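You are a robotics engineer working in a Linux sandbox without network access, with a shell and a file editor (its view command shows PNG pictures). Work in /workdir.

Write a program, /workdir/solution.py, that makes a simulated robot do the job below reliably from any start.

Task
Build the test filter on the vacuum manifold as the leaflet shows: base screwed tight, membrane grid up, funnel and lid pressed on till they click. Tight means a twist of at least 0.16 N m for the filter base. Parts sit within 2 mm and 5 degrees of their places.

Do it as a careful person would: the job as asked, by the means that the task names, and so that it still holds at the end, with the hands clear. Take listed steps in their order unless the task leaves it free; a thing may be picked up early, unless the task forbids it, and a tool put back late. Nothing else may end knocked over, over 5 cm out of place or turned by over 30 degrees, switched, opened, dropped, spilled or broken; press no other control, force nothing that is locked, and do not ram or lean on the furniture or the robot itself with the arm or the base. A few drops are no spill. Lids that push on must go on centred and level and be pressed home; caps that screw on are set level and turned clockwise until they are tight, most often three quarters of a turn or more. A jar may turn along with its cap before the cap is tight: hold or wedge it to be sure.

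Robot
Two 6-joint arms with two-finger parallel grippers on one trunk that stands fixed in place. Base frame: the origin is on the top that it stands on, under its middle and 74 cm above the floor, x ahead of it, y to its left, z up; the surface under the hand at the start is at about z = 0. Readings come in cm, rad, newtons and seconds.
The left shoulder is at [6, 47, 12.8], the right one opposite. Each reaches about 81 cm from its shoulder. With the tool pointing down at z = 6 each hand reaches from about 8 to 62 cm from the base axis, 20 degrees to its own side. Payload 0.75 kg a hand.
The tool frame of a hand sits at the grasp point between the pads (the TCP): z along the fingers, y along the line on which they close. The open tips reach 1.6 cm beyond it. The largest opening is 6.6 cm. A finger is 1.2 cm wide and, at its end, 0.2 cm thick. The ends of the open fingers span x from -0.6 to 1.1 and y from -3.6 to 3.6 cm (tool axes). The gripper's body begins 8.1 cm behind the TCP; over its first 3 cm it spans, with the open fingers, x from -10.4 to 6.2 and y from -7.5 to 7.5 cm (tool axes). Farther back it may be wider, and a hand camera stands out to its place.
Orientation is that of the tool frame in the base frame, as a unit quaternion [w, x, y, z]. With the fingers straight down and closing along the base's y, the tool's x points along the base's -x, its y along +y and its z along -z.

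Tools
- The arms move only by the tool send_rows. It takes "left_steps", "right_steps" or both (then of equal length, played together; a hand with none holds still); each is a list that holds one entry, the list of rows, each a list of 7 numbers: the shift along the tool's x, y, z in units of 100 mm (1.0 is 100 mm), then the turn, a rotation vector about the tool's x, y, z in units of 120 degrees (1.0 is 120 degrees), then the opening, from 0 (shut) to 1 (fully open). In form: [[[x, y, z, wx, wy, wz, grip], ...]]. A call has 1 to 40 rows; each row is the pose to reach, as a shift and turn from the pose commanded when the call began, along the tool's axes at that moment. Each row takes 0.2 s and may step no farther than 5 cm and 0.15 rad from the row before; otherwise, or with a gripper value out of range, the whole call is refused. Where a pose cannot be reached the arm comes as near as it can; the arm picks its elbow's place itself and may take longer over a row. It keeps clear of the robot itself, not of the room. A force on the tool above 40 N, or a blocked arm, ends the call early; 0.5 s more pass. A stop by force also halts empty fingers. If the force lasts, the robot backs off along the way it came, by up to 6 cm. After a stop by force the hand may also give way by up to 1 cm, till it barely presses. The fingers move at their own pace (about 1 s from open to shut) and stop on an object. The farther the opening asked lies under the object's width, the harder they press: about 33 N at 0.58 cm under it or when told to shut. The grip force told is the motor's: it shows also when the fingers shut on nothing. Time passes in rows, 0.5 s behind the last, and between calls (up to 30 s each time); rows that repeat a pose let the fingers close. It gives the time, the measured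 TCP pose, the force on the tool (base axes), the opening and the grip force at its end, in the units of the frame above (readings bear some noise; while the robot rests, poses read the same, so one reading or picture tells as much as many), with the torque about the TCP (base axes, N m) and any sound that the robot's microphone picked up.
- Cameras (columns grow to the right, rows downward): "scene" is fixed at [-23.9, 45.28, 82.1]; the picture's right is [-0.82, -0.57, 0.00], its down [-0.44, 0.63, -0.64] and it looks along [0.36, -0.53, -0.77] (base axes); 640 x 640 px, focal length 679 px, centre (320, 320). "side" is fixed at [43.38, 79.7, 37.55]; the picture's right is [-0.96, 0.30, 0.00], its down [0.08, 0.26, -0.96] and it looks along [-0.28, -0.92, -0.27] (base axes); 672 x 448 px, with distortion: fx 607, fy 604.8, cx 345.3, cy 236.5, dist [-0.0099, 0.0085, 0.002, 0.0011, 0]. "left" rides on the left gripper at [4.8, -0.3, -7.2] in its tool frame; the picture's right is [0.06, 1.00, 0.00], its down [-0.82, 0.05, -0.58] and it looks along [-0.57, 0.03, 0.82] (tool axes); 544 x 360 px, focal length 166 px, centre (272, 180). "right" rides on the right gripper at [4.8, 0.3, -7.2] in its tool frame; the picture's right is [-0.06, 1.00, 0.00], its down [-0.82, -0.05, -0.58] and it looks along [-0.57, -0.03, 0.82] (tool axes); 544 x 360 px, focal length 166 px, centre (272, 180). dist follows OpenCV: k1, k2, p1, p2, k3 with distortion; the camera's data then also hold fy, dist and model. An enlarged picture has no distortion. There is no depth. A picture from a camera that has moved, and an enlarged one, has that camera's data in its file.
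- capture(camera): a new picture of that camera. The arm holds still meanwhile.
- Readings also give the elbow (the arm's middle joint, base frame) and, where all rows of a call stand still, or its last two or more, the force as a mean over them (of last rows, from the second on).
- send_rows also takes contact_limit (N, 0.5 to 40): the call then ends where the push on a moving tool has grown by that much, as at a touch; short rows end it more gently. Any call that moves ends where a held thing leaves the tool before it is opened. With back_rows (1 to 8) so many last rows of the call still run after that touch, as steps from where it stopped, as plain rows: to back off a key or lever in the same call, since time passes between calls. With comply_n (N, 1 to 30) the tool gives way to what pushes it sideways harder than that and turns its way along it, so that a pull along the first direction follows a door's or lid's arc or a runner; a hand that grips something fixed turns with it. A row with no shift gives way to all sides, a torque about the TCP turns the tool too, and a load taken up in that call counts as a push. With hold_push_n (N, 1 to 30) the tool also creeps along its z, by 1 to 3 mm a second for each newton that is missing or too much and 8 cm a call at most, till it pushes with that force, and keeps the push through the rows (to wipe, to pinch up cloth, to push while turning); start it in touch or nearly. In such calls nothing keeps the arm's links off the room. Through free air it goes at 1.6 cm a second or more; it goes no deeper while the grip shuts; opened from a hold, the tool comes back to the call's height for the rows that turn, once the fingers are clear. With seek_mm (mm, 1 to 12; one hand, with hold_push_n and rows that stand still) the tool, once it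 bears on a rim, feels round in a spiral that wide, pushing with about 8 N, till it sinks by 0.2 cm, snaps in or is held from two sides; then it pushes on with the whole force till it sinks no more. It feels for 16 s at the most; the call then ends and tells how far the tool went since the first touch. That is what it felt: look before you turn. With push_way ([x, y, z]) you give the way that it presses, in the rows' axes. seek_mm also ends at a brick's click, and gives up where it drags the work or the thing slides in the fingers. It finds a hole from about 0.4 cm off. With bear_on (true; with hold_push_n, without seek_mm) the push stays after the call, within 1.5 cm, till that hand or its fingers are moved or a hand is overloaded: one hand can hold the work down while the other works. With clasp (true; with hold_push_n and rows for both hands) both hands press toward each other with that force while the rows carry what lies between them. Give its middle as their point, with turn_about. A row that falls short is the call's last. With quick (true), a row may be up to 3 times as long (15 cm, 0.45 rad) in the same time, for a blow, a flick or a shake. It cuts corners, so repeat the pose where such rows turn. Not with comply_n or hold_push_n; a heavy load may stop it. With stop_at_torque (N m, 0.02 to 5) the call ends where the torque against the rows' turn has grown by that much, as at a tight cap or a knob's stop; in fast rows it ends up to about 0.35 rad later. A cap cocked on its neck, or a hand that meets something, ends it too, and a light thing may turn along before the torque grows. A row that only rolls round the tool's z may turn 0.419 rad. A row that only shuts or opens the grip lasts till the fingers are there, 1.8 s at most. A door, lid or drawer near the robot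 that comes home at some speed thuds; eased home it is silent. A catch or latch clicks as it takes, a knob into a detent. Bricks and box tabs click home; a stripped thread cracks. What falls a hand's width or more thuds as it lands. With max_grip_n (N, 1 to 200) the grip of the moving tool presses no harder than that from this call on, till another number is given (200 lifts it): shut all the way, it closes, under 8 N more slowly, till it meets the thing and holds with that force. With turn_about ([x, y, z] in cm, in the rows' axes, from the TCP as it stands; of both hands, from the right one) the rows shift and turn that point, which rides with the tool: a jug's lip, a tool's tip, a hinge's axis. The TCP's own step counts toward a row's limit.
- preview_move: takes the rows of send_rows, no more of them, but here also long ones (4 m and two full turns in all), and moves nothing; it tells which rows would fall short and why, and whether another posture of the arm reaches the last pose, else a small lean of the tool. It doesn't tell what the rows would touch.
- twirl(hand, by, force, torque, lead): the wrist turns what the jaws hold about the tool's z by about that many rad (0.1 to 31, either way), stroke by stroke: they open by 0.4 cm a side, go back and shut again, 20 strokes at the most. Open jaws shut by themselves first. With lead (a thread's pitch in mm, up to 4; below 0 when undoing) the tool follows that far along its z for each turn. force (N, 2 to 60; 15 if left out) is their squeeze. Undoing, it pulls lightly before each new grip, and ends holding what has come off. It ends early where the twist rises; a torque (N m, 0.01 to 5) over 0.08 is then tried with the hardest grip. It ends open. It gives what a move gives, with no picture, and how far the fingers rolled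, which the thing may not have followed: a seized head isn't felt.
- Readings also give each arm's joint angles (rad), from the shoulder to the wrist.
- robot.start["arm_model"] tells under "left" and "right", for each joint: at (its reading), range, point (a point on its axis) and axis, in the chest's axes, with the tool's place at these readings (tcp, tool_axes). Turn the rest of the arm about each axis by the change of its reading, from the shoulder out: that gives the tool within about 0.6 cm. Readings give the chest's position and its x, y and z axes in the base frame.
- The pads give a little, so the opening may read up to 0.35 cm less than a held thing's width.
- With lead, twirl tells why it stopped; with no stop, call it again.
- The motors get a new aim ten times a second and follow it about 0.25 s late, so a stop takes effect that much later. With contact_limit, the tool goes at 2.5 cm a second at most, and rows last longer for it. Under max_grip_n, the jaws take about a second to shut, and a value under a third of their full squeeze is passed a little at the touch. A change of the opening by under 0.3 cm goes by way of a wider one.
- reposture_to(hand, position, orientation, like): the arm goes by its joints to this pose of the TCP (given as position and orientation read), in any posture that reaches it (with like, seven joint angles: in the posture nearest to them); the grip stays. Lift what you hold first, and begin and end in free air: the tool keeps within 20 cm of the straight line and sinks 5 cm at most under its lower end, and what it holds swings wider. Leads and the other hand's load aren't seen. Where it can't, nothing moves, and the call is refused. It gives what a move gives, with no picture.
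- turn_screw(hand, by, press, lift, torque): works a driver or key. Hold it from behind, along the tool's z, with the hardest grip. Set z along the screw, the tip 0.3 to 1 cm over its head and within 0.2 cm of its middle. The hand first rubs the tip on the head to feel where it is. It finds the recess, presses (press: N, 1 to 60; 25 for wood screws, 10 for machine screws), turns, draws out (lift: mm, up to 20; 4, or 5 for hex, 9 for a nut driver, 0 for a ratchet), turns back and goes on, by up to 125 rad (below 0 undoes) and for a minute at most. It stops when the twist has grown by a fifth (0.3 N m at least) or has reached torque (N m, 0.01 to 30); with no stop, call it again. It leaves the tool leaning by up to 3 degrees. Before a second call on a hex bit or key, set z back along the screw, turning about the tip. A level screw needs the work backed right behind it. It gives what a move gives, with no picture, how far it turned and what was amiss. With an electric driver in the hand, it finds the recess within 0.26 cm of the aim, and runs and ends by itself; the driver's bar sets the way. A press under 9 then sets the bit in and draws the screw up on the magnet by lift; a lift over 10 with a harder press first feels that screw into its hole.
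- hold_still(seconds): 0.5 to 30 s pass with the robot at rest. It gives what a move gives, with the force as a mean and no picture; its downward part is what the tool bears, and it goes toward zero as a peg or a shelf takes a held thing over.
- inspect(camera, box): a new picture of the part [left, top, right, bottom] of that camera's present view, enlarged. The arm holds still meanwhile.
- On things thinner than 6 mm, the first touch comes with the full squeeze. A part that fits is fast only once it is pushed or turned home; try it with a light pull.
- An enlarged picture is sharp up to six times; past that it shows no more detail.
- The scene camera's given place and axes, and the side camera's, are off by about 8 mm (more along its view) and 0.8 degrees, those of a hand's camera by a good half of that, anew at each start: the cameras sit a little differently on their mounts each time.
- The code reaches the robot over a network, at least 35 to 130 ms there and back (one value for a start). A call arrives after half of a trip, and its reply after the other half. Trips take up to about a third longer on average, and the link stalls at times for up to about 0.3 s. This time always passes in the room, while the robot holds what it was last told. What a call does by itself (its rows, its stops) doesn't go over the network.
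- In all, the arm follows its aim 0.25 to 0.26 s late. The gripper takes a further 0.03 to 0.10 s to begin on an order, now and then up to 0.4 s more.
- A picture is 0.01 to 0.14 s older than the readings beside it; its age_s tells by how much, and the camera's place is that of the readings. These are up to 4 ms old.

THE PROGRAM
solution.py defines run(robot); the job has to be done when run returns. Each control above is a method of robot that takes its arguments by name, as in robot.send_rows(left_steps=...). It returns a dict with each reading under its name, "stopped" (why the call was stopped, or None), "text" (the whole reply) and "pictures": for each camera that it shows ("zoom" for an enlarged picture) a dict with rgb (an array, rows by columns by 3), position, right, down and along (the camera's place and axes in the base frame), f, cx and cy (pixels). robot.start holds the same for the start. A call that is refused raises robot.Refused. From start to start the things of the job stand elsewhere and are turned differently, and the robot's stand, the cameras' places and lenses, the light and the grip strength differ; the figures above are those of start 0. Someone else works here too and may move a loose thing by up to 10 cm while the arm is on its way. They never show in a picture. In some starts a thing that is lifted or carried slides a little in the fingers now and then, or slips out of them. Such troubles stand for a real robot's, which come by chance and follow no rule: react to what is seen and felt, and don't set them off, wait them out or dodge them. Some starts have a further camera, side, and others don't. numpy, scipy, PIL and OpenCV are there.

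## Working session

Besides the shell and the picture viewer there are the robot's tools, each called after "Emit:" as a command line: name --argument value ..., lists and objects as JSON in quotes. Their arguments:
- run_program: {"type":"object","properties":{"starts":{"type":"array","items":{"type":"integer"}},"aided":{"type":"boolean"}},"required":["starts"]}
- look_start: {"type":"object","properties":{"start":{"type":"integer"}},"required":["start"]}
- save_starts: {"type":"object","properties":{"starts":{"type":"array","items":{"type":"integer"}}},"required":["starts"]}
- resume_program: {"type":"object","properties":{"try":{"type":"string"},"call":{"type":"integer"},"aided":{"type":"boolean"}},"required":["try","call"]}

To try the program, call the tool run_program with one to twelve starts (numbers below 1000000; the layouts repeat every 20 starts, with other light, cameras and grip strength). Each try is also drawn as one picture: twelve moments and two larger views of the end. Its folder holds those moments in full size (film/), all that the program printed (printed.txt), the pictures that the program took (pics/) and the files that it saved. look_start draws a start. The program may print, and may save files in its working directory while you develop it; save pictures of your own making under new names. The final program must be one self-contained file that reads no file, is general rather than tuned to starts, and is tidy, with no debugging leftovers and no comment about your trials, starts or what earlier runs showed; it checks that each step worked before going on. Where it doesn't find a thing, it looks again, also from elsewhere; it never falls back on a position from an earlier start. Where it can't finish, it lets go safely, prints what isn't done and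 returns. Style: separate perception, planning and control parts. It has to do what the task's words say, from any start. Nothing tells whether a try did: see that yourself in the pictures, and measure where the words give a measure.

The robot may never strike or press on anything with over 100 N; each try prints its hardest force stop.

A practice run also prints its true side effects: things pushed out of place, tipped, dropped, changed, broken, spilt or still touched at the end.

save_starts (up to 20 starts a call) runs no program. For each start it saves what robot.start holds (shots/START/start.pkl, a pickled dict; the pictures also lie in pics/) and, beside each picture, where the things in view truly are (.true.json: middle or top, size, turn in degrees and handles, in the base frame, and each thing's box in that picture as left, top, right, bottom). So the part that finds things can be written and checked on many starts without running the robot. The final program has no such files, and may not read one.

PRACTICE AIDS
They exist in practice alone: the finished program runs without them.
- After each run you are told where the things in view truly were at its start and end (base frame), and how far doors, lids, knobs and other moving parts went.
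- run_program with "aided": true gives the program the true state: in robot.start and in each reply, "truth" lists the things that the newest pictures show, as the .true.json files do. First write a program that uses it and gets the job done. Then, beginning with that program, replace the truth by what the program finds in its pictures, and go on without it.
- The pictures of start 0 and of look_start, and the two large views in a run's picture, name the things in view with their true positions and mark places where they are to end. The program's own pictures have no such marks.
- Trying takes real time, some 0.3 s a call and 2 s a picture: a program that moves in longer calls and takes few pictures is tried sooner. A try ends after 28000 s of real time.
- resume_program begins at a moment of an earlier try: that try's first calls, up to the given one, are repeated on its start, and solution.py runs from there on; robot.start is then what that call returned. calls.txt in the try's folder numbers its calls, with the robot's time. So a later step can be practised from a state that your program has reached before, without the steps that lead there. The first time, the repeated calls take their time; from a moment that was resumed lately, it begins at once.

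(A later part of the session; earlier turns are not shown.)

```bash
cd /workdir && cat src/e_plan.py; cat lg
```

```text
# ======================================================================================
# Planning: clear grasps and routes
# ======================================================================================

FEET = {"left": np.array([6.0, 47.0, 0.0]), "right": np.array([6.0, -47.0, 0.0])}    # of the arms
REACH = 59.0                            # from the shoulder to the wrist, with a little to spare
WRIST = 7.2                             # the wrist's height over the shoulder, less the TCP's over the bench


@dataclass
class Block:
    """An obstacle on the bench: an upright box with rounded corners, or with no sides a cylinder."""
    pose: np.ndarray
    radius: float
    top: float
    half: tuple = (0.0, 0.0)

    def distance(self, points):
        flat = apply(inverse(self.pose), points)[..., :2]
        side = np.linalg.norm(np.maximum(abs(flat) - self.half, 0), axis=-1) - self.radius
        above = points[..., 2] - self.top
        return np.hypot(np.maximum(side, 0), np.maximum(above, 0)) + np.minimum(np.maximum(side, above), 0)


def robot_blocks():
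    pole = [Block(upright((x, 0, 0)), radius, top)
            for x, radius, top in ((0, 4.6, 4.5), (0, 3.3, 9), (-2, 2, 16), (-5, 2, 26), (-8, 2, 60))]
    return pole + [Block(upright(foot), 9.0, 2.0) for foot in FEET.values()]


def manifold_blocks(pose, built):
    level = upright(pose[:3, 3] * (1, 1, 0), yaw_of(pose))
    return [Block(level, 0, PLATE[2], PLATE[:2]), Block(level, 1.7, 5.8, (8.5, 0)),
            Block(level, 3.0 if built else 1.5, stack_top(built))]


def easel_blocks(pose):
    """The leaning leaflet as a flight of steps, and the wall behind it."""
    depth, width, top = EASEL
    steps = [Block(pose @ upright((depth * rise, 0, 0)), 0, top * (rise + 1 / 16), (depth * (1 - rise), width))
             for rise in np.arange(8) / 8]
    return steps + [Block(pose @ upright((depth + 15, 0, 0)), 0, 100, (10, 60))]


def gripper_points(opening):
    """Points on the outside of the gripper, in the tool frame."""
    fingers = [(0.2 + x * (0.6 + 0.2 * back), side * (opening / 2 + 0.2 + 0.3 * back), TIP - back)
               for back in (0, 2, 4, 6, 8) for x in (-1, 1) for side in (-1, 1)]
    rail = [(x, y, z) for x in (-3, 3) for y in np.linspace(-7.5, 7.5, 7) for z in (-8.1, -12)]
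    mounts = ((4, -6.5), (6.2, -6.5), (6.2, -11), (-6, -9), (-10.4, -10), (-14, -12), (-14, -17))
    return np.array(fingers + rail + [(x, y, z) for x, z in mounts for y in (-2.5, 0, 2.5)])


def distances(blocks, points):
    return np.min([block.distance(points) for block in blocks], axis=0)


def clearances(blocks, poses, points):
    """For each pose of the tool, how near these points of it come to any block."""
    return distances(blocks, np.array([apply(pose, points) for pose in poses])).min(-1)


def raised(pose, height):
    return make_pose(UP * height) @ pose


def over(goal, pose, gap):
    """The tool's pose at a gap above a goal, for a tool that comes straight down from this pose.

    The arm misreads its tilt, so what stands upright seems to lean: the tool keeps to the place
    where the goal's axis passes its present height.
    """
    height = pose[2, 3] - goal[2, 3]
    return make_pose(UP * gap + height * (goal[:3, 2] / goal[2, 2] - UP) * (lean(goal) < 0.12)) @ goal


def blend(start, end, share):
    step = share * offset(start, end)
    return make_pose(start[:3, 3] + step[:3], turn(step[3:]) @ start[:3, :3])


def fill_in(poses, stride, swing=0.12):
    """The poses along straight legs through these, at most a stride and a swing apart."""
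    path = []
    for start, end in zip(poses, poses[1:]):
        leg = offset(start, end)
        count = int(max(np.linalg.norm(leg[:3]) / stride, np.linalg.norm(leg[3:]) / swing)) + 1
        path += [blend(start, end, (k + 1) / count) for k in range(count)]
    return path


def bearing(hand, position):
    """The heading from the arm's foot to a place."""
    return np.arctan2(*(position - FEET[hand])[1::-1])


def ceiling(hand, position):
    """How high the arm can hold its TCP over a place, with the fingers down."""
    return np.sqrt(max(REACH ** 2 - np.sum((position - FEET[hand])[:2] ** 2), 0)) - WRIST


def wrist_roll(hand, pose):
    return (yaw_of(pose) - bearing(hand, pose[:3, 3]) + np.pi) % (2 * np.pi) - np.pi


def halfway(hand, start, goal, place):
    """The tool over a place, with its wrist rolled half of the way: the short way round may be barred."""
    return pointing_down(place, bearing(hand, place) + (wrist_roll(hand, start) + wrist_roll(hand, goal)) / 2)


def plain_hold(part, slant=0.0):
    """A hold is the tool's pose in the frame of the part. This one leans about the line of closing."""
    tips = pointing_down(UP * (part.grip[1] + 0.5 * abs(slant)), 0)
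    return tips @ make_pose(rotation=turn((0, slant, 0))) @ make_pose((0, 0, -TIP))


def tool_pose(pose, yaw, hold):
    """The tool's pose, at a heading, that has this hold on a round part at that pose."""
    level = make_pose(pose[:3, 3], turn(turn_between(UP, pose[:3, 2])))
    return level @ upright((0, 0, 0), yaw - yaw_of(hold)) @ hold


def stance_choices(hand, spot, holds, blocks):
    """(cost, heading, hold) for the tool over a spot, the best first: clear of all else, and upright."""
    points, ahead, choices = gripper_points(OPENING), bearing(hand, spot), []
    for hold in holds:
        for roll in np.radians(np.arange(-150, 151, 15)):
            pose = tool_pose(upright(spot), ahead + roll, hold)
            room = clearances(blocks, [raised(pose, height) for height in (0, 4, 8)], points).min()
            if room > 0.3:
                cost = 3 / min(room, 5.0) + 12 * lean(hold) + 0.5 * abs(roll)
                choices.append((cost, ahead + roll, hold))
    return sorted(choices, key=lambda choice: choice[0])


def route_choices(hand, start, goal, blocks, points, lowest):
    """Clear routes, the best first: up, across by way of a corner, and down."""
    def at_height(pose, height):
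        return raised(pose, max(min(height, ceiling(hand, pose[:3, 3])) - pose[2, 3], 0))

    middle = (start[:3, 3] + goal[:3, 3]) / 2
    corners = [middle] + [np.array([x, y, 0]) for x in (13, 20, 27) for y in (start[1, 3], middle[1], goal[1, 3])]
    needed, routes = min(1.5, clearances(blocks, [start, goal], points).min() - 0.3), []
    for height in np.unique(np.maximum([middle[2], 12, 16, 20, 24, 28], max(min(start[2, 3], goal[2, 3]), lowest))):
        for corner in corners:
            between = at_height(halfway(hand, start, goal, corner * (1, 1, 0)), height)
            route = [start, at_height(start, height), between, at_height(goal, height), goal]
            room = clearances(blocks, fill_in(route, 2.0, 0.25), points)
            if room.min() > needed and between[2, 3] >= min(start[2, 3], goal[2, 3]) - 0.1:
                length = np.linalg.norm(np.diff([pose[:3, 3] for pose in route], axis=0), axis=1).sum()
                routes.append((length + 2 * np.maximum(4 - room, 0).sum(), route[1:]))
    return [route for _, route in sorted(routes, key=lambda entry: entry[0])]


def free_spots(part, hands, blocks):
    """Places on the bench with room around them that all these hands reach, the best first."""
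    spots = grid((8, -30), (32, 30), 1.5).reshape(-1, 3)
    spots = spots[[min(ceiling(hand, spot) for hand in hands) > part.height + 7 for spot in spots]]
    low, high = (distances(blocks, spots + UP * height) for height in (0, part.grip[1] + 9))
    merit = np.minimum(np.minimum(low - part.radius, high - 6), 5) - 0.02 * np.linalg.norm(spots - (18, 0, 0), axis=1)
    return [spots[i] for i in np.argsort(-merit) if low[i] > part.radius + 1.5]


class Bench:
    """What is known of the things on the bench."""

    def __init__(self):
        self.manifold = None                # its pose, as the building arm reads it
        self.built = []                     # the parts that are in place on it
        self.easel = []
        self.loose = list(PARTS)            # the parts that lie on the bench
        self.spots = {}                     # where they were last seen
        self.misses = []                    # (part, spot) where a close look has found nothing

    def fixtures(self):
        return robot_blocks() + ([] if self.manifold is None else manifold_blocks(self.manifold, self.built))

    def blocks(self, without=None):
        parts = [Block(upright(spot), part.radius, part.height)
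                 for part, spot in self.spots.items() if part is not without]
        return self.fixtures() + self.easel + parts

    def seat(self, part):
        return self.manifold @ make_pose(UP * part.seat)

    def note_parts(self, view, around=None):
        """Notes where a view shows loose parts, on the whole bench or closely around a spot; gives those."""
        spots = grid((-8, -48), (44, 48), 0.4) if around is None else grid(around[:2] - 14, around[:2] + 14, 0.25)
        seen = {}
        for part in (part for part in (BASE, LID, RING, FUNNEL, DISC) if part in self.loose):
            taken = list(seen.values()) + [spot for missed, spot in self.misses if missed is part]
            for score, spot in search_part(view, part, spots):
                moved = np.linalg.norm(spot - self.spots.get(part, spot)) > 4
                free = distances(self.fixtures(), spot) > 0.5 and distances(self.easel, spot) > -1
                if score > (0.45 if moved else 0.2) and free and all(np.linalg.norm(spot - t) > 3 for t in taken):
                    seen[part] = spot
                    if moved or around is not None or part not in self.spots:
                        self.spots[part] = spot
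                    break
        return seen

    def strike_out(self, part):
        self.misses.append((part, self.spots.pop(part)))


#!/bin/bash
# brief log: ./lg runs/NNN_startS [extra-regex]
grep -aE "=====|!!!|PLACED|heard|STOP|END|put_down|twirl|${2:-zzzz}" $1/log.txt | cut -c1-${W:-170}
```

Emit:
run_program --starts '[0,3,7,14,2,10,4,5,6,8,9,12]' --aided true

```text
start 0: the program ran to its end; ended at 578 s after 551 calls; force stops 0; side effects: none; picture: runs/021_start0/film.png
truly, at the start (base frame, cm): support disc middle [31.2, 22.0, 0.5], turned 89.0 degrees; membrane ring middle [16.1, -36.8, 0.5], turned -167.0 degrees; filter base middle [28.6, -19.3, 1.8], turned 140.0 degrees; filter funnel middle [28.5, 1.0, 3.8], turned 145.0 degrees; vented lid middle [10.1, 32.0, 1.3], turned 159.0 degrees; leaflet middle [51.2, -4.2, 13.3], turned -89.0 degrees
truly, at the end (base frame, cm): support disc middle [18.0, -5.0, 11.2], turned -56.0 degrees; membrane ring middle [18.1, -4.9, 11.6], turned 146.0 degrees; filter base middle [18.0, -5.0, 9.3], turned 88.0 degrees; filter funnel middle [18.0, -5.0, 14.5], turned 79.0 degrees; vented lid middle [18.0, -5.0, 18.8], turned 109.0 degrees
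The filter is built.

start 3: the program ran to its end; ended at 581 s after 603 calls; force stops 0; side effects: none; picture: runs/021_start3/film.png
truly, at the start (base frame, cm): support disc middle [30.8, 11.8, 0.5], turned 0.0 degrees; membrane ring middle [12.6, -25.7, 0.5], turned 63.0 degrees; filter base middle [29.6, -10.3, 1.8], turned -116.0 degrees; filter funnel middle [9.5, 32.3, 3.8], turned 40.0 degrees; vented lid middle [0.6, 20.4, 1.3], turned -17.0 degrees; leaflet middle [48.9, -1.4, 13.3], turned -89.0 degrees
truly, at the end (base frame, cm): support disc middle [18.0, 5.0, 11.2], turned 54.0 degrees; membrane ring middle [18.0, 5.0, 11.6], turned 121.0 degrees; filter base middle [18.0, 5.0, 9.3], turned -123.0 degrees; filter funnel middle [18.0, 5.0, 14.5], turned 113.0 degrees; vented lid middle [18.0, 5.0, 18.8], turned 82.0 degrees
The filter is built.

start 7: the program ran to its end; ended at 679 s after 692 calls; force stops 0; side effects: none; picture: runs/021_start7/film.png
truly, at the start (base frame, cm): support disc middle [15.5, -33.2, 0.5], turned 70.0 degrees; membrane ring middle [30.1, 22.3, 0.5], turned 76.0 degrees; filter base middle [20.6, 4.8, 1.8], turned 36.0 degrees; filter funnel middle [28.2, -21.6, 3.8], turned -65.0 degrees; vented lid middle [30.2, -8.8, 1.3], turned 12.0 degrees
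truly, at the end (base frame, cm): support disc middle [12.0, 5.0, 11.2], turned 146.0 degrees; membrane ring middle [12.0, 5.0, 11.6], turned 123.0 degrees; filter base middle [12.0, 5.0, 9.3], turned -144.0 degrees; filter funnel middle [12.0, 5.0, 14.5], turned 18.0 degrees; vented lid middle [12.0, 5.0, 18.8], turned 89.0 degrees
support disc: it is not to be had where it was seen
The filter is built.

start 14: the program ran to its end; ended at 597 s after 637 calls; force stops 0; side effects: none; picture: runs/021_start14/film.png
truly, at the start (base frame, cm): support disc middle [10.3, 6.3, 0.5], turned 103.0 degrees; membrane ring middle [18.9, -41.1, 0.5], turned -3.0 degrees; filter base middle [25.1, -23.9, 1.8], turned -106.0 degrees; filter funnel middle [11.9, 24.0, 3.8], turned -71.0 degrees; vented lid middle [22.7, 10.4, 1.3], turned -148.0 degrees; leaflet middle [46.3, -11.5, 13.3], turned -87.0 degrees
truly, at the end (base frame, cm): support disc middle [18.0, -5.0, 11.2], turned -26.0 degrees; membrane ring middle [18.0, -5.0, 11.6], turned -20.0 degrees; filter base middle [18.0, -5.0, 9.3], turned -145.0 degrees; filter funnel middle [18.0, -5.0, 14.5], turned -176.0 degrees; vented lid middle [18.0, -5.0, 18.8], turned 99.0 degrees; leaflet middle [46.3, -11.5, 13.3], turned -87.0 degrees
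filter funnel: it has been moved
The filter is built.

start 2: the program ran to its end; ended at 585 s after 606 calls; force stops 0; side effects: none; picture: runs/021_start2/film.png
truly, at the start (base frame, cm): support disc middle [20.0, 6.1, 0.5], turned 104.0 degrees; membrane ring middle [8.5, 22.5, 0.5], turned 56.0 degrees; filter base middle [17.5, 21.3, 1.8], turned 28.0 degrees; filter funnel middle [7.7, -12.4, 3.8], turned -51.0 degrees; vented lid middle [22.4, -9.0, 1.3], turned 22.0 degrees
truly, at the end (base frame, cm): support disc middle [12.0, 5.0, 11.2], turned -82.0 degrees; membrane ring middle [12.1, 5.0, 11.6], turned 123.0 degrees; filter base middle [12.0, 5.0, 9.3], turned 115.0 degrees; filter funnel middle [12.0, 5.0, 14.5], turned -12.0 degrees; vented lid middle [12.0, 5.0, 18.8], turned 92.0 degrees
membrane ring: it is not seen clearly
filter funnel: it has been moved
The filter is built.

start 10: the program ran to its end; ended at 675 s after 688 calls; force stops 0; side effects: none; picture: runs/021_start10/film.png
truly, at the start (base frame, cm): support disc middle [33.7, 19.5, 0.5], turned -33.0 degrees; membrane ring middle [9.7, -0.1, 0.5], turned 153.0 degrees; filter base middle [3.1, -20.1, 1.8], turned 33.0 degrees; filter funnel middle [20.9, 19.4, 3.8], turned -125.0 degrees; vented lid middle [10.7, 18.4, 1.3], turned 45.0 degrees; leaflet middle [38.5, -11.5, 13.3], turned -104.0 degrees
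truly, at the end (base frame, cm): support disc middle [18.0, -5.0, 11.2], turned 156.0 degrees; membrane ring middle [18.0, -5.0, 11.6], turned 144.0 degrees; filter base middle [18.0, -5.0, 9.3], turned -69.0 degrees; filter funnel middle [18.0, -5.0, 14.5], turned 124.0 degrees; vented lid middle [18.0, -5.0, 18.8], turned -61.0 degrees; leaflet middle [38.5, -11.5, 13.3], turned -104.0 degrees
filter base: it has been moved
The filter is built.

start 4: the program ran to its end; ended at 573 s after 579 calls; force stops 0; side effects: none; picture: runs/021_start4/film.png
truly, at the start (base frame, cm): support disc middle [24.1, 39.6, 0.5], turned -73.0 degrees; membrane ring middle [5.7, -9.3, 0.5], turned 128.0 degrees; filter base middle [20.1, -17.1, 1.8], turned -146.0 degrees; filter funnel middle [9.1, 12.6, 3.8], turned 50.0 degrees; vented lid middle [16.2, 28.8, 1.3], turned 50.0 degrees; leaflet middle [41.8, -1.8, 13.3], turned -88.0 degrees
truly, at the end (base frame, cm): support disc middle [18.0, 5.0, 11.2], turned -50.0 degrees; membrane ring middle [18.0, 5.0, 11.6], turned -142.0 degrees; filter base middle [18.0, 5.0, 9.3], turned 159.0 degrees; filter funnel middle [3.2, 12.4, 2.9], turned 99.0 degrees; vented lid middle [16.2, 28.8, 1.3], turned 50.0 degrees
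support disc: it is not to be had where it was seen
filter funnel: stopped in row 11 (left hand): the held thing left the tool; the commanded pose is now the measured one
filter funnel: it is not seen clearly
filter funnel: it is not seen clearly
filter funnel: it is not seen clearly
filter funnel: it is not seen clearly
filter funnel: it is not seen clearly
filter funnel: it is not seen clearly
filter funnel: it is not seen clearly
filter funnel: it is not seen clearly
filter funnel: it is not seen clearly
filter funnel: it is not seen clearly
filter funnel: it is not seen clearly
Stopped: the filter funnel could not be fitted.
Not done: filter funnel, vented lid.

start 5: the program ran to its end; ended at 689 s after 686 calls; force stops 0; side effects: none; picture: runs/021_start5/film.png
truly, at the start (base frame, cm): support disc middle [1.5, 8.7, 0.5], turned -96.0 degrees; membrane ring middle [25.8, -7.9, 0.5], turned -130.0 degrees; filter base middle [15.4, -15.4, 1.8], turned 73.0 degrees; filter funnel middle [3.7, -11.6, 3.8], turned -136.0 degrees; vented lid middle [24.7, 19.8, 1.3], turned 10.0 degrees; leaflet middle [47.2, -4.0, 13.3], turned -96.0 degrees
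truly, at the end (base frame, cm): support disc middle [18.0, 4.9, 11.2], turned -30.0 degrees; membrane ring middle [18.0, 5.0, 11.6], turned -75.0 degrees; filter base middle [18.0, 5.0, 9.3], turned 123.0 degrees; filter funnel middle [18.0, 5.0, 14.5], turned -69.0 degrees; vented lid middle [18.0, 5.0, 18.8], turned 69.0 degrees
filter funnel: it is not seen clearly
The filter is built.

start 6: the program ran to its end; ended at 946 s after 540 calls; force stops 0; side effects: none; picture: runs/021_start6/film.png
truly, at the start (base frame, cm): support disc middle [7.4, 10.0, 0.5], turned -177.0 degrees; membrane ring middle [11.3, -23.1, 0.5], turned -93.0 degrees; filter base middle [10.8, -7.4, 1.8], turned 85.0 degrees; filter funnel middle [15.4, 16.0, 3.8], turned -48.0 degrees; vented lid middle [35.7, 10.1, 1.3], turned 85.0 degrees; leaflet middle [43.6, -18.9, 13.3], turned -91.0 degrees
truly, at the end (base frame, cm): support disc middle [7.4, 10.0, 0.5], turned -177.0 degrees; membrane ring middle [11.3, -23.1, 0.5], turned -93.0 degrees; filter base middle [4.9, -11.7, 1.8], turned 90.0 degrees; filter funnel middle [15.4, 16.0, 3.8], turned -48.0 degrees; vented lid middle [35.7, 10.1, 1.3], turned 85.0 degrees; leaflet middle [43.6, -18.9, 13.3], turned -91.0 degrees
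filter base: it is not to be had where it was seen
filter base: it was not found on the bench
filter base: it was not found on the bench
filter base: it was not found on the bench
filter base: it was not found on the bench
filter base: it was not found on the bench
filter base: it was not found on the bench
filter base: it was not found on the bench
filter base: it was not found on the bench
filter base: it was not found on the bench
filter base: it was not found on the bench
filter base: it was not found on the bench
Stopped: the filter base could not be fitted.
Not done: filter base, support disc, membrane ring, filter funnel, vented lid.

start 8: the program ran to its end; ended at 607 s after 642 calls; force stops 0; side effects: none; picture: runs/021_start8/film.png
truly, at the start (base frame, cm): support disc middle [7.1, -10.0, 0.5], turned 51.0 degrees; membrane ring middle [18.5, -21.1, 0.5], turned 75.0 degrees; filter base middle [29.5, -31.5, 1.8], turned -149.0 degrees; filter funnel middle [21.9, 22.3, 3.8], turned 18.0 degrees; vented lid middle [9.5, 14.9, 1.3], turned -28.0 degrees; leaflet middle [39.1, 2.0, 13.3], turned -88.0 degrees
truly, at the end (base frame, cm): support disc middle [18.0, -5.0, 11.2], turned -11.0 degrees; membrane ring middle [18.0, -5.0, 11.6], turned 12.0 degrees; filter base middle [18.0, -5.0, 9.3], turned -164.0 degrees; filter funnel middle [18.0, -5.0, 14.5], turned -106.0 degrees; vented lid middle [18.0, -5.0, 18.8], turned -127.0 degrees
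The filter is built.

start 9: the program ran to its end; ended at 564 s after 614 calls; force stops 0; side effects: none; picture: runs/021_start9/film.png
truly, at the start (base frame, cm): support disc middle [9.4, -5.5, 0.5], turned -36.0 degrees; membrane ring middle [10.2, -17.2, 0.5], turned 62.0 degrees; filter base middle [2.4, -29.6, 1.8], turned -68.0 degrees; filter funnel middle [16.0, 29.9, 3.8], turned 58.0 degrees; vented lid middle [9.9, 5.3, 1.3], turned -101.0 degrees; leaflet middle [42.8, -15.9, 13.3], turned -90.0 degrees
truly, at the end (base frame, cm): support disc middle [18.0, -5.0, 11.2], turned -43.0 degrees; membrane ring middle [18.0, -5.1, 11.6], turned 55.0 degrees; filter base middle [18.0, -5.0, 9.3], turned -168.0 degrees; filter funnel middle [18.0, -5.0, 14.5], turned 10.0 degrees; vented lid middle [18.0, -5.0, 19.0], turned 143.0 degrees; leaflet middle [42.8, -15.9, 13.3], turned -90.0 degrees
filter funnel: it is not to be had where it was seen
The filter is built.

start 12: the program ran to its end; ended at 594 s after 607 calls; force stops 0; side effects: none; picture: runs/021_start12/film.png
truly, at the start (base frame, cm): support disc middle [31.0, 9.1, 0.5], turned 149.0 degrees; membrane ring middle [25.3, 23.0, 0.5], turned -76.0 degrees; filter base middle [22.5, 13.5, 1.8], turned 134.0 degrees; filter funnel middle [16.4, -8.6, 3.8], turned 64.0 degrees; vented lid middle [14.3, -21.5, 1.3], turned -28.0 degrees
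truly, at the end (base frame, cm): support disc middle [12.0, 5.0, 11.2], turned -152.0 degrees; membrane ring middle [12.0, 5.0, 11.6], turned -22.0 degrees; filter base middle [12.0, 5.0, 9.3], turned 153.0 degrees; filter funnel middle [12.0, 5.0, 14.5], turned 96.0 degrees; vented lid middle [12.0, 5.0, 18.8], turned 34.0 degrees
The filter is built.
```

```bash
cd /workdir; for s in 0 3 7 14 2 10 5 8 9 12; do echo "--- $s"; W=200 ./lg runs/021_start$s EXP | awk '/===== vented/{p=1} p' ; done
```

```text
--- 0
[410] ===== vented lid T[10.1, 32.0] z0.0 tilt0 yaw159.0
[435] put_down
[534] PLACED [0.02 0.06 0.12] [-0.1 -0.4] snaps 1 T[18.0, -5.0] z17.7 tilt0 yaw109.0
[541] CALL  {'hold_push_n': 7}  ['heard: snap'] [17.86, -4.56, 21.94] [0.5, 1.7, 8.7] [-0.01, -0.02, -0.01] 0.01
[547] PLACED [0.02 0.04 0.  ] [-0.1 -0.3] snaps 2 T[18.0, -5.0] z17.5 tilt0 yaw109.0
[549] EXP first A snaps 2 [([18.0, -5.0, 14.5], [10.7, 18.2]), ([18.0, -5.0, 18.8], [17.5, 20.1])]
[551] END real 648 cpu 21
--- 3
[461] ===== vented lid T[0.6, 20.4] z0.0 tilt0 yaw-17.0
[519] CALL  {'hold_push_n': 10}  ['heard: snap'] [18.65, 5.65, 20.25] [3.5, -7.8, 15.7] [0.56, 0.15, 0.02] 1.64
[521] CALL    ['heard: pop'] [18.46, 5.65, 20.18] [0.6, -2.5, 11.1] [0.04, 0.13, 0.0] 4.11
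[531] EXP first B snaps 1 [([18.0, 5.0, 14.6], [10.9, 18.4]), ([18.0, 5.0, 19.0], [17.7, 20.3])]
[533] PLACED [-0.01  0.06  0.11] [-0.2 -0.3] snaps 1 T[18.0, 5.0] z17.7 tilt0 yaw82.0
[560] EXP a snaps 1 [([18.0, 5.0, 14.5], [10.7, 18.2]), ([18.0, 5.0, 18.8], [17.5, 20.1])]
[579] CALL    ['heard: snap'] [18.72, 5.72, 16.71] [-0.7, -6.0, 9.1] [0.63, 0.01, 0.09] 5.69
[581] EXP b snaps 2 [([18.0, 5.1, 14.5], [10.7, 18.2]), ([18.0, 5.1, 18.8], [17.5, 20.2])]
[601] EXP end snaps 2 [([18.0, 5.0, 14.5], [10.7, 18.2]), ([18.0, 5.0, 18.8], [17.5, 20.1])]
[603] END real 720 cpu 21
--- 7
[473] ===== vented lid T[30.2, -8.8] z0.0 tilt0 yaw12.0
[510] put_down
[591] PLACED [-0.01  0.03  0.13] [-0.1  0.8] snaps 1 T[12.0, 5.0] z17.7 tilt0 yaw89.0
[597] CALL  {'hold_push_n': 10}  ['heard: snap, pop'] [12.34, 5.13, 21.87] [2.1, -7.6, 15.2] [0.31, 0.15, 0.04] 0.0
[614] PLACED [0.03 0.06 0.1 ] [-0.2 -0.2] snaps 1 T[12.0, 5.0] z17.5 tilt0 yaw89.0
[616] EXP first A snaps 1 [([12.0, 5.0, 14.5], [10.7, 18.2]), ([12.0, 5.0, 18.8], [17.5, 20.1])]
[618] PLACED [0.03 0.06 0.08] [-0.2 -0.1] snaps 1 T[12.0, 5.0] z17.5 tilt0 yaw89.0
[647] EXP a snaps 1 [([12.0, 5.0, 14.5], [10.7, 18.2]), ([12.0, 5.0, 18.8], [17.5, 20.1])]
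[669] CALL    ['heard: snap'] [12.46, 5.15, 16.98] [-1.2, 0.4, 6.1] [0.08, -0.18, 0.04] 5.7
[671] EXP b snaps 2 [([12.0, 5.0, 14.5], [10.7, 18.2]), ([12.0, 5.0, 18.8], [17.5, 20.1])]
[690] EXP end snaps 2 [([12.0, 5.0, 14.5], [10.7, 18.2]), ([12.0, 5.0, 18.8], [17.5, 20.1])]
[692] END real 812 cpu 25
--- 14
[461] ===== vented lid T[22.7, 10.4] z0.0 tilt0 yaw-148.0
[488] put_down
[565] CALL  {'hold_push_n': 13}  ['heard: snap, pop'] [18.82, -5.11, 20.91] [0.9, 7.4, 17.8] [-0.47, 0.2, -0.05] 1.67
[573] EXP first B snaps 1 [([18.0, -5.0, 14.5], [10.7, 18.2]), ([18.0, -5.0, 18.8], [17.5, 20.1])]
[575] PLACED [0.02 0.03 0.01] [0.1 0.3] snaps 1 T[18.0, -5.0] z17.5 tilt0 yaw98.0
[599] EXP a snaps 1 [([18.0, -5.0, 14.5], [10.7, 18.2]), ([18.0, -5.0, 18.8], [17.5, 20.1])]
[617] CALL    ['heard: snap'] [18.98, -5.15, 17.39] [3.2, 8.1, 3.8] [-0.66, 0.03, -0.18] 5.68
[619] EXP b snaps 2 [([18.0, -5.1, 14.5], [10.7, 18.3]), ([18.0, -5.2, 18.9], [17.5, 20.2])]
[635] EXP end snaps 2 [([18.0, -5.0, 14.5], [10.7, 18.2]), ([18.0, -5.0, 18.8], [17.5, 20.1])]
[637] END real 725 cpu 23
--- 2
[465] ===== vented lid T[22.4, -9.0] z0.0 tilt0 yaw22.0
[497] put_down
[590] CALL  {'hold_push_n': 7}  ['heard: snap'] [12.0, 4.63, 20.65] [-0.8, -0.2, 6.7] [-0.12, 0.08, -0.02] 1.66
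[604] EXP first B snaps 2 [([12.0, 5.0, 14.5], [10.7, 18.2]), ([12.0, 5.0, 18.8], [17.5, 20.1])]
[606] END real 724 cpu 25
--- 10
[490] ===== vented lid T[10.7, 18.4] z0.0 tilt0 yaw45.0
[521] put_down
[609] CALL  {'hold_push_n': 13}  ['heard: snap, pop'] [18.37, -5.07, 20.67] [-0.4, 7.6, 20.1] [-0.39, 0.05, -0.04] 1.69
[619] EXP first B snaps 1 [([18.0, -5.0, 14.6], [10.8, 18.3]), ([18.0, -5.0, 19.0], [17.7, 20.3])]
[621] PLACED [-0.    0.06  0.11] [-0.2  0.2] snaps 1 T[18.0, -5.0] z17.7 tilt0 yaw-61.0
[648] EXP a snaps 1 [([18.0, -5.0, 14.5], [10.7, 18.2]), ([18.0, -5.0, 18.8], [17.5, 20.1])]
[666] CALL    ['heard: snap'] [18.79, -5.1, 16.87] [-1.8, -4.9, 0.0] [0.27, -0.09, 0.03] 5.64
[668] EXP b snaps 2 [([18.0, -5.0, 14.5], [10.7, 18.2]), ([18.0, -5.0, 18.8], [17.5, 20.2])]
[686] EXP end snaps 2 [([18.0, -5.0, 14.5], [10.7, 18.2]), ([18.0, -5.0, 18.8], [17.5, 20.1])]
[688] END real 829 cpu 25
--- 5
[525] ===== vented lid T[24.7, 19.8] z0.0 tilt0 yaw10.0
[586] PLACED [-0.04  0.01  0.15] [-0.3  0.4] snaps 1 T[18.0, 5.0] z17.7 tilt0 yaw69.0
[596] CALL  {'hold_push_n': 4}  ['heard: snap, pop'] [18.04, 5.1, 22.1] [0.4, 3.1, 5.4] [-0.2, 0.03, -0.03] 0.0
[615] PLACED [0.   0.06 0.06] [-0.1  0.4] snaps 1 T[18.0, 5.0] z17.5 tilt0 yaw69.0
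[617] EXP first A snaps 1 [([18.0, 5.0, 14.5], [10.7, 18.2]), ([18.0, 5.0, 18.8], [17.5, 20.1])]
[619] PLACED [0.   0.06 0.05] [-0.   0.4] snaps 1 T[18.0, 5.0] z17.5 tilt0 yaw69.0
[647] EXP a snaps 1 [([18.0, 5.0, 14.5], [10.7, 18.2]), ([18.0, 5.0, 18.8], [17.5, 20.1])]
[664] CALL    ['heard: snap'] [17.81, 5.14, 17.53] [-3.3, 9.8, 2.8] [-0.52, -0.06, 0.0] 5.73
[666] EXP b snaps 2 [([18.0, 4.9, 14.5], [10.7, 18.2]), ([18.0, 4.9, 18.8], [17.5, 20.2])]
[684] EXP end snaps 2 [([18.0, 5.0, 14.5], [10.7, 18.2]), ([18.0, 5.0, 18.8], [17.5, 20.1])]
[686] END real 864 cpu 27
--- 8
[406] ===== vented lid T[9.5, 14.9] z0.0 tilt0 yaw-28.0
[441] put_down
[539] PLACED [-0.    0.    0.11] [-0.1 -0.3] snaps 1 T[18.0, -5.0] z17.7 tilt0 yaw-127.0
[546] CALL  {'hold_push_n': 4}  ['heard: snap, pop'] [18.78, -4.97, 21.42] [-1.6, -2.6, 2.4] [0.19, -0.11, 0.0] 0.01
[566] PLACED [-0.11  0.03 -0.02] [-0.5 -0.3] snaps 1 T[18.0, -5.0] z17.5 tilt0 yaw-127.0
[568] EXP first A snaps 1 [([18.0, -5.0, 14.5], [10.7, 18.2]), ([18.0, -5.0, 18.8], [17.5, 20.1])]
[570] PLACED [-0.11  0.04 -0.02] [-0.5 -0.3] snaps 1 T[18.0, -5.0] z17.5 tilt0 yaw-127.0
[599] EXP a snaps 1 [([18.0, -4.9, 14.5], [10.7, 18.2]), ([18.0, -4.9, 18.8], [17.5, 20.1])]
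[621] CALL    ['heard: snap'] [18.65, -4.97, 16.81] [-0.9, -1.1, -0.2] [-0.07, 0.09, 0.01] 5.69
[623] EXP b snaps 2 [([18.0, -5.0, 14.5], [10.7, 18.2]), ([18.0, -5.0, 18.8], [17.5, 20.1])]
[640] EXP end snaps 2 [([18.0, -5.0, 14.5], [10.7, 18.2]), ([18.0, -5.0, 18.8], [17.5, 20.1])]
[642] END real 739 cpu 22
--- 9
[499] ===== vented lid T[9.9, 5.3] z0.0 tilt0 yaw-101.0
[597] PLACED [-0.03  0.02  0.11] [0.  0.1] snaps 1 T[18.0, -5.0] z17.7 tilt0 yaw143.0
[604] CALL    ['heard: snap'] [18.07, -4.35, 21.83] [-1.5, -4.5, -4.3] [0.21, -0.14, -0.02] 0.0
[610] PLACED [-0.06  0.03  0.14] [-0.1  0.3] snaps 2 T[18.0, -5.0] z17.7 tilt0 yaw143.0
[612] EXP first A snaps 2 [([18.0, -5.0, 14.5], [10.7, 18.2]), ([18.0, -5.0, 19.0], [17.7, 20.3])]
[614] END real 694 cpu 22
--- 12
[395] ===== vented lid T[14.3, -21.5] z0.0 tilt0 yaw-28.0
[425] put_down
[509] PLACED [ 0.03 -0.01  0.11] [-0.2  0.9] snaps 1 T[12.0, 5.0] z17.7 tilt0 yaw34.0
[514] CALL  {'hold_push_n': 4}  ['heard: snap, pop'] [12.16, 5.53, 21.34] [0.7, -0.7, 8.1] [-0.01, 0.06, 0.0] 0.01
[533] PLACED [ 0.05  0.03 -0.02] [0.1 0.8] snaps 1 T[12.0, 5.0] z17.5 tilt0 yaw34.0
[535] EXP first A snaps 1 [([12.0, 5.0, 14.5], [10.7, 18.2]), ([12.0, 5.0, 18.8], [17.5, 20.1])]
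[537] PLACED [ 0.08  0.01 -0.01] [0.2 0.8] snaps 1 T[12.0, 5.0] z17.5 tilt0 yaw34.0
[565] EXP a snaps 1 [([12.0, 5.0, 14.5], [10.7, 18.2]), ([12.0, 5.0, 18.8], [17.5, 20.1])]
[585] CALL    ['heard: snap'] [11.9, 5.52, 16.47] [0.7, -4.1, 11.3] [0.25, -0.02, -0.02] 5.61
[587] EXP b snaps 2 [([12.0, 5.0, 14.5], [10.7, 18.2]), ([12.0, 4.9, 18.8], [17.5, 20.1])]
[605] EXP end snaps 2 [([12.0, 5.0, 14.5], [10.7, 18.2]), ([12.0, 5.0, 18.8], [17.5, 20.1])]
[607] END real 735 cpu 22
```

```bash
cd /workdir && awk -F'[][]' '$2>=585 && $2<=614' runs/021_start9/log.txt | cut -c1-190; echo; W=200 ./lg runs/021_start9 | tail -14; echo; awk -F'[][]' '$2>=534 && $2<=549' runs/021_start0/log.txt | cut -c1-190; echo; awk -F'[][]' '$2>=539 && $2<=562' runs/021_start8/log.txt | cut -c1-190
```

```text
[585]       . r 1 [17.89, -4.17, 21.71] [-1.1, -0.7, 1.8] [-0.28, -0.03, -0.04] 1.68
[586]       . r 1 [17.89, -4.13, 21.41] [1.7, 3.8, 3.6] [-0.22, -0.05, -0.02] 1.68
[587]       . r 1 [17.82, -4.13, 21.25] [-0.5, -0.1, 1.8] [0.06, -0.13, -0.04] 1.68
[588]       . r 1 [17.85, -4.22, 20.95] [1.6, 3.7, 4.1] [-0.21, 0.16, -0.01] 1.68
[588]    settle 6 err mm [ 0.1 -0.1 -0.3] deg 0.3
[589]    f109_lid_measure_hold sup 0.94 n 82 pos [18.06 -4.24 17.75] d [-0.03 -0.05 -0.  ] tilt [ 1.3 -1.3] T[18.0, -5.0] z17.8 tilt0 yaw143.0
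[589]    hold [-0.06 -0.    3.17] [-1.7 -0.6] 1.68
[590]    f110_manifold_measure_seat sup 1.00 n 94 pos [18.73 -3.9  -0.04] d [-0.   -0.05 -0.03] tilt [ 1.1 -2.3] 
[590] release
[591]       . r 3 [17.85, -4.23, 20.9] [1.0, 2.8, 2.9] [-0.21, -0.03, -0.04] 4.17
[592]       . r 1 [17.82, -4.37, 21.05] [-2.5, -9.4, -6.0] [0.22, -0.15, -0.01] 4.17
[593]       . r 1 [17.83, -4.32, 21.76] [-2.4, -10.5, -5.7] [0.25, -0.01, 0.04] 4.17
[594]       . r 1 [17.84, -4.25, 22.4] [-2.8, -11.3, -6.8] [0.23, 0.06, 0.03] 4.17
[595]       . r 1 [17.82, -4.24, 22.87] [-2.8, -11.9, -5.7] [0.25, 0.03, 0.0] 4.17
[595]    settle 4 err mm [-0.3 -0.1 -5.8] deg 0.0
[596]    f111_manifold_measure_seat sup 1.00 n 101 pos [18.78 -3.88 -0.02] d [0.05 0.03 0.02] tilt [ 1.3 -2.3] 
[597]    f112_lid_find_on_stack sup 1.00 n 128 pos [18.15 -4.22 17.63] d [-0.03 -0.03  0.11] tilt [ 1.  -2.1] T[18.0, -5.0] z17.7 tilt0 yaw143.0
[597] PLACED [-0.03  0.02  0.11] [0.  0.1] snaps 1 T[18.0, -5.0] z17.7 tilt0 yaw143.0
[598]       . r 3 [17.86, -4.14, 22.94] [-0.6, -4.2, -1.3] [-0.06, 0.08, 0.0] 0.0
[599]       . r 1 [17.98, -4.18, 22.94] [-1.0, -1.0, 1.1] [-0.02, -0.08, -0.02] 0.0
[600]       . r 1 [18.09, -4.26, 22.55] [0.4, 2.6, 4.6] [-0.21, -0.02, -0.06] 0.0
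[601]       . r 1 [18.13, -4.3, 21.87] [0.5, 5.1, 4.2] [-0.22, -0.01, -0.02] 0.0
[602]       . r 1 [18.11, -4.29, 21.8] [1.7, 5.0, 3.5] [0.03, -0.08, 0.01] 0.0
[603]       . r 1 [18.09, -4.32, 21.8] [-1.7, -3.2, -2.5] [0.28, 0.03, 0.04] 0.0
[604] CALL    ['heard: snap'] [18.07, -4.35, 21.83] [-1.5, -4.5, -4.3] [0.21, -0.14, -0.02] 0.0
[605]       . r 1 [18.07, -4.36, 22.06] [-0.7, -3.4, -2.5] [-0.08, -0.01, -0.06] 0.0
[605]    settle 7 err mm [-0.2 -0.6  0.3] deg 0.5
[606]       . r 1 [18.06, -4.36, 22.25] [-1.9, -6.2, -5.4] [0.22, -0.09, 0.01] 0.0
[607]       . r 1 [18.07, -4.32, 23.07] [-2.0, -6.8, -5.4] [0.2, -0.06, -0.03] 0.0
[607]    settle 2 err mm [ 0.   0.4 -4.9] deg 0.4
[608]       . r 3 [18.06, -4.34, 23.34] [-2.4, -9.3, -5.7] [0.21, 0.04, 0.01] 6.6
[609]    f113_manifold_measure_seat sup 1.00 n 102 pos [18.8  -3.88 -0.06] d [ 0.02  0.   -0.04] tilt [ 1.3 -2.2] 
[610]    f114_lid_find_on_stack sup 1.00 n 138 pos [18.15 -4.24 17.61] d [-0.04 -0.07  0.13] tilt [ 1.1 -2.3] T[18.0, -5.0] z17.7 tilt0 yaw143.0
[610] PLACED [-0.06  0.03  0.14] [-0.1  0.3] snaps 2 T[18.0, -5.0] z17.7 tilt0 yaw143.0
[612] EXP first A snaps 2 [([18.0, -5.0, 14.5], [10.7, 18.2]), ([18.0, -5.0, 19.0], [17.7, 20.3])]
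[612] finish
[614]       . r 14 [21.28, -42.44, 29.78] [3.5, 3.4, 1.5] [0.0, -0.25, -0.09] 6.6
[614] END real 694 cpu 22

[265] PLACED [0.02 0.01 0.02] [0.1 0.7] snaps 0 T[18.0, -5.0] z10.7 tilt0 yaw-43.0
[265] ===== membrane ring T[10.2, -17.2] z0.0 tilt0 yaw62.0
[329] PLACED [-0.02 -0.02 -0.05] [-0.  1.] snaps 0 T[18.0, -5.0] z11.1 tilt0 yaw55.0
[329] ===== filter funnel T[16.0, 29.9] z0.0 tilt0 yaw58.0
[336] !!! install it is not to be had where it was seen
[336] ===== filter funnel T[12.0, 22.8] z0.0 tilt0 yaw65.0
[372] put_down
[482] CALL  {'hold_push_n': 3}  ['heard: snap'] [17.83, -4.22, 16.79] [1.4, 4.8, 12.8] [-0.57, 0.07, -0.03] 5.6
[499] PLACED [ 0.01  0.01 -0.02] [ 0.2 -0.2] snaps 1 T[18.0, -5.0] z10.7 tilt0 yaw10.0
[499] ===== vented lid T[9.9, 5.3] z0.0 tilt0 yaw-101.0
[597] PLACED [-0.03  0.02  0.11] [0.  0.1] snaps 1 T[18.0, -5.0] z17.7 tilt0 yaw143.0
[604] CALL    ['heard: snap'] [18.07, -4.35, 21.83] [-1.5, -4.5, -4.3] [0.21, -0.14, -0.02] 0.0
[610] PLACED [-0.06  0.03  0.14] [-0.1  0.3] snaps 2 T[18.0, -5.0] z17.7 tilt0 yaw143.0
[614] END real 694 cpu 22

[534]    f102_lid_find_on_stack sup 1.00 n 135 pos [17.65 -4.36 17.79] d [-0.06  0.02  0.12] tilt [2.  1.2] T[18.0, -5.0] z17.7 tilt0 yaw109.0
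[534] PLACED [0.02 0.06 0.12] [-0.1 -0.4] snaps 1 T[18.0, -5.0] z17.7 tilt0 yaw109.0
[535]       . r 3 [18.0, -4.52, 23.41] [-1.7, -5.9, -5.1] [0.28, -0.16, -0.01] 0.01
[536]       . r 1 [17.91, -4.46, 23.29] [-0.4, 1.2, 1.1] [0.01, -0.05, 0.02] 0.01
[537]       . r 1 [17.79, -4.53, 22.68] [1.2, 4.4, 3.0] [-0.21, -0.02, -0.05] 0.01
[538]       . r 1 [17.8, -4.5, 22.34] [1.4, 7.4, 4.4] [-0.32, 0.02, 0.0] 0.01
[539]       . r 1 [17.83, -4.51, 22.3] [1.0, 3.5, 2.6] [-0.11, -0.03, 0.0] 0.01
[539]    settle 4 err mm [-0.1  0.   1.2] deg 0.4
[540] CALL  {'hold_push_n': 4}   [17.83, -4.54, 22.02] [0.0, 0.5, 4.6] [0.06, -0.05, -0.02] 0.01
[541] CALL  {'hold_push_n': 7}  ['heard: snap'] [17.86, -4.56, 21.94] [0.5, 1.7, 8.7] [-0.01, -0.02, -0.01] 0.01
[542]       . r 1 [17.8, -4.71, 21.93] [-3.8, -8.1, -5.6] [0.25, -0.06, -0.03] 0.01
[543]       . r 1 [17.84, -4.64, 22.5] [-3.0, -11.0, -5.2] [0.28, -0.07, -0.03] 0.01
[544]       . r 1 [17.89, -4.5, 23.0] [-3.1, -11.4, -5.1] [0.24, -0.07, -0.01] 0.01
[544]    settle 3 err mm [ 0.3  0.6 -4.4] deg 0.5
[545]       . r 3 [17.94, -4.41, 22.99] [-2.2, -5.3, -2.2] [0.13, -0.11, -0.06] 6.6
[546]    f103_manifold_measure_seat sup 1.00 n 103 pos [17.46 -3.81  0.13] d [-0.01 -0.01  0.01] tilt [2.1 0.3] 
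[547]    f104_lid_find_on_stack sup 1.00 n 138 pos [17.66 -4.39 17.68] d [-0.04  0.01  0.  ] tilt [2.  1.1] T[18.0, -5.0] z17.5 tilt0 yaw109.0
[547] PLACED [0.02 0.04 0.  ] [-0.1 -0.3] snaps 2 T[18.0, -5.0] z17.5 tilt0 yaw109.0
[549] EXP first A snaps 2 [([18.0, -5.0, 14.5], [10.7, 18.2]), ([18.0, -5.0, 18.8], [17.5, 20.1])]
[549] finish

[539]    f105_lid_find_on_stack sup 1.00 n 129 pos [18.72 -5.07 17.39] d [-0.01  0.    0.11] tilt [-1.8 -1.2] T[18.0, -5.0] z17.7 tilt0 yaw-127.0
[539] PLACED [-0.    0.    0.11] [-0.1 -0.3] snaps 1 T[18.0, -5.0] z17.7 tilt0 yaw-127.0
[540]       . r 3 [18.42, -5.01, 23.1] [-1.7, -5.8, -3.2] [0.15, -0.02, -0.01] 0.01
[541]       . r 1 [18.6, -4.98, 23.29] [-3.3, -9.9, -6.0] [0.27, -0.04, -0.02] 0.01
[542]       . r 1 [18.68, -4.9, 23.21] [-0.7, 0.2, 3.0] [-0.09, -0.07, -0.06] 0.01
[543]       . r 1 [18.73, -4.99, 22.79] [-0.1, 1.6, 3.9] [-0.22, 0.11, 0.0] 0.01
[544]       . r 1 [18.72, -4.93, 22.21] [0.0, 2.2, 4.5] [-0.26, -0.02, -0.05] 0.01
[545]       . r 1 [18.79, -4.94, 21.83] [-0.3, 2.0, 4.7] [-0.27, -0.02, -0.02] 0.01
[545]    settle 5 err mm [ 0.6 -0.1  0.4] deg 0.3
[546] CALL  {'hold_push_n': 4}  ['heard: snap, pop'] [18.78, -4.97, 21.42] [-1.6, -2.6, 2.4] [0.19, -0.11, 0.0] 0.01
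[547] CALL  {'hold_push_n': 7}   [18.77, -5.01, 21.41] [-3.2, -9.0, 0.6] [0.26, -0.11, -0.01] 0.01
[548] CALL  {'hold_push_n': 10}   [18.78, -5.0, 21.41] [-1.3, -1.2, 14.0] [-0.21, 0.09, 0.0] 0.01
[549] CALL  {'hold_push_n': 13}   [18.78, -4.99, 21.41] [-1.0, -2.7, 13.4] [-0.01, 0.08, 0.01] 0.01
[550] CALL  {'hold_push_n': 16}   [18.78, -5.0, 21.4] [-2.1, -5.4, 14.1] [0.07, 0.03, 0.0] 0.01
[551] CALL  {'hold_push_n': 20}   [18.78, -5.02, 21.4] [0.0, 0.1, 21.6] [0.04, 0.1, -0.02] 0.01
[552] CALL  {'hold_push_n': 25}   [18.78, -5.03, 21.4] [0.0, 2.8, 28.6] [-0.19, 0.23, 0.04] 0.01
[553]       . r 1 [18.77, -5.05, 21.41] [-3.0, -7.5, 12.3] [0.32, 0.03, 0.0] 0.01
[554]       . r 1 [18.78, -5.01, 21.41] [-2.8, -7.2, 11.2] [0.26, 0.04, -0.01] 0.01
[555]       . r 1 [18.78, -5.0, 21.42] [-2.9, -7.9, 4.8] [0.26, -0.01, -0.03] 0.01
[556]       . r 1 [18.78, -4.99, 21.42] [-0.7, -4.5, 3.2] [-0.07, 0.08, 0.01] 0.01
[557]       . r 1 [18.78, -4.98, 21.42] [0.4, 3.0, 6.5] [-0.26, 0.05, -0.06] 0.01
[558]       . r 1 [18.79, -4.96, 21.44] [-0.8, -3.5, -1.9] [0.13, 0.06, -0.01] 0.01
[559]       . r 1 [18.81, -4.97, 21.45] [0.5, 0.7, -2.7] [0.08, -0.05, 0.01] 0.01
[560]       . r 1 [18.79, -4.97, 21.55] [0.3, 3.8, -3.2] [-0.01, -0.08, -0.02] 0.01
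[561]       . r 1 [18.8, -5.03, 21.94] [1.5, 4.5, -2.1] [-0.05, 0.03, 0.02] 0.01
[562]       . r 1 [18.78, -5.02, 22.4] [0.5, 1.1, -5.0] [0.16, 0.02, 0.0] 0.01
```

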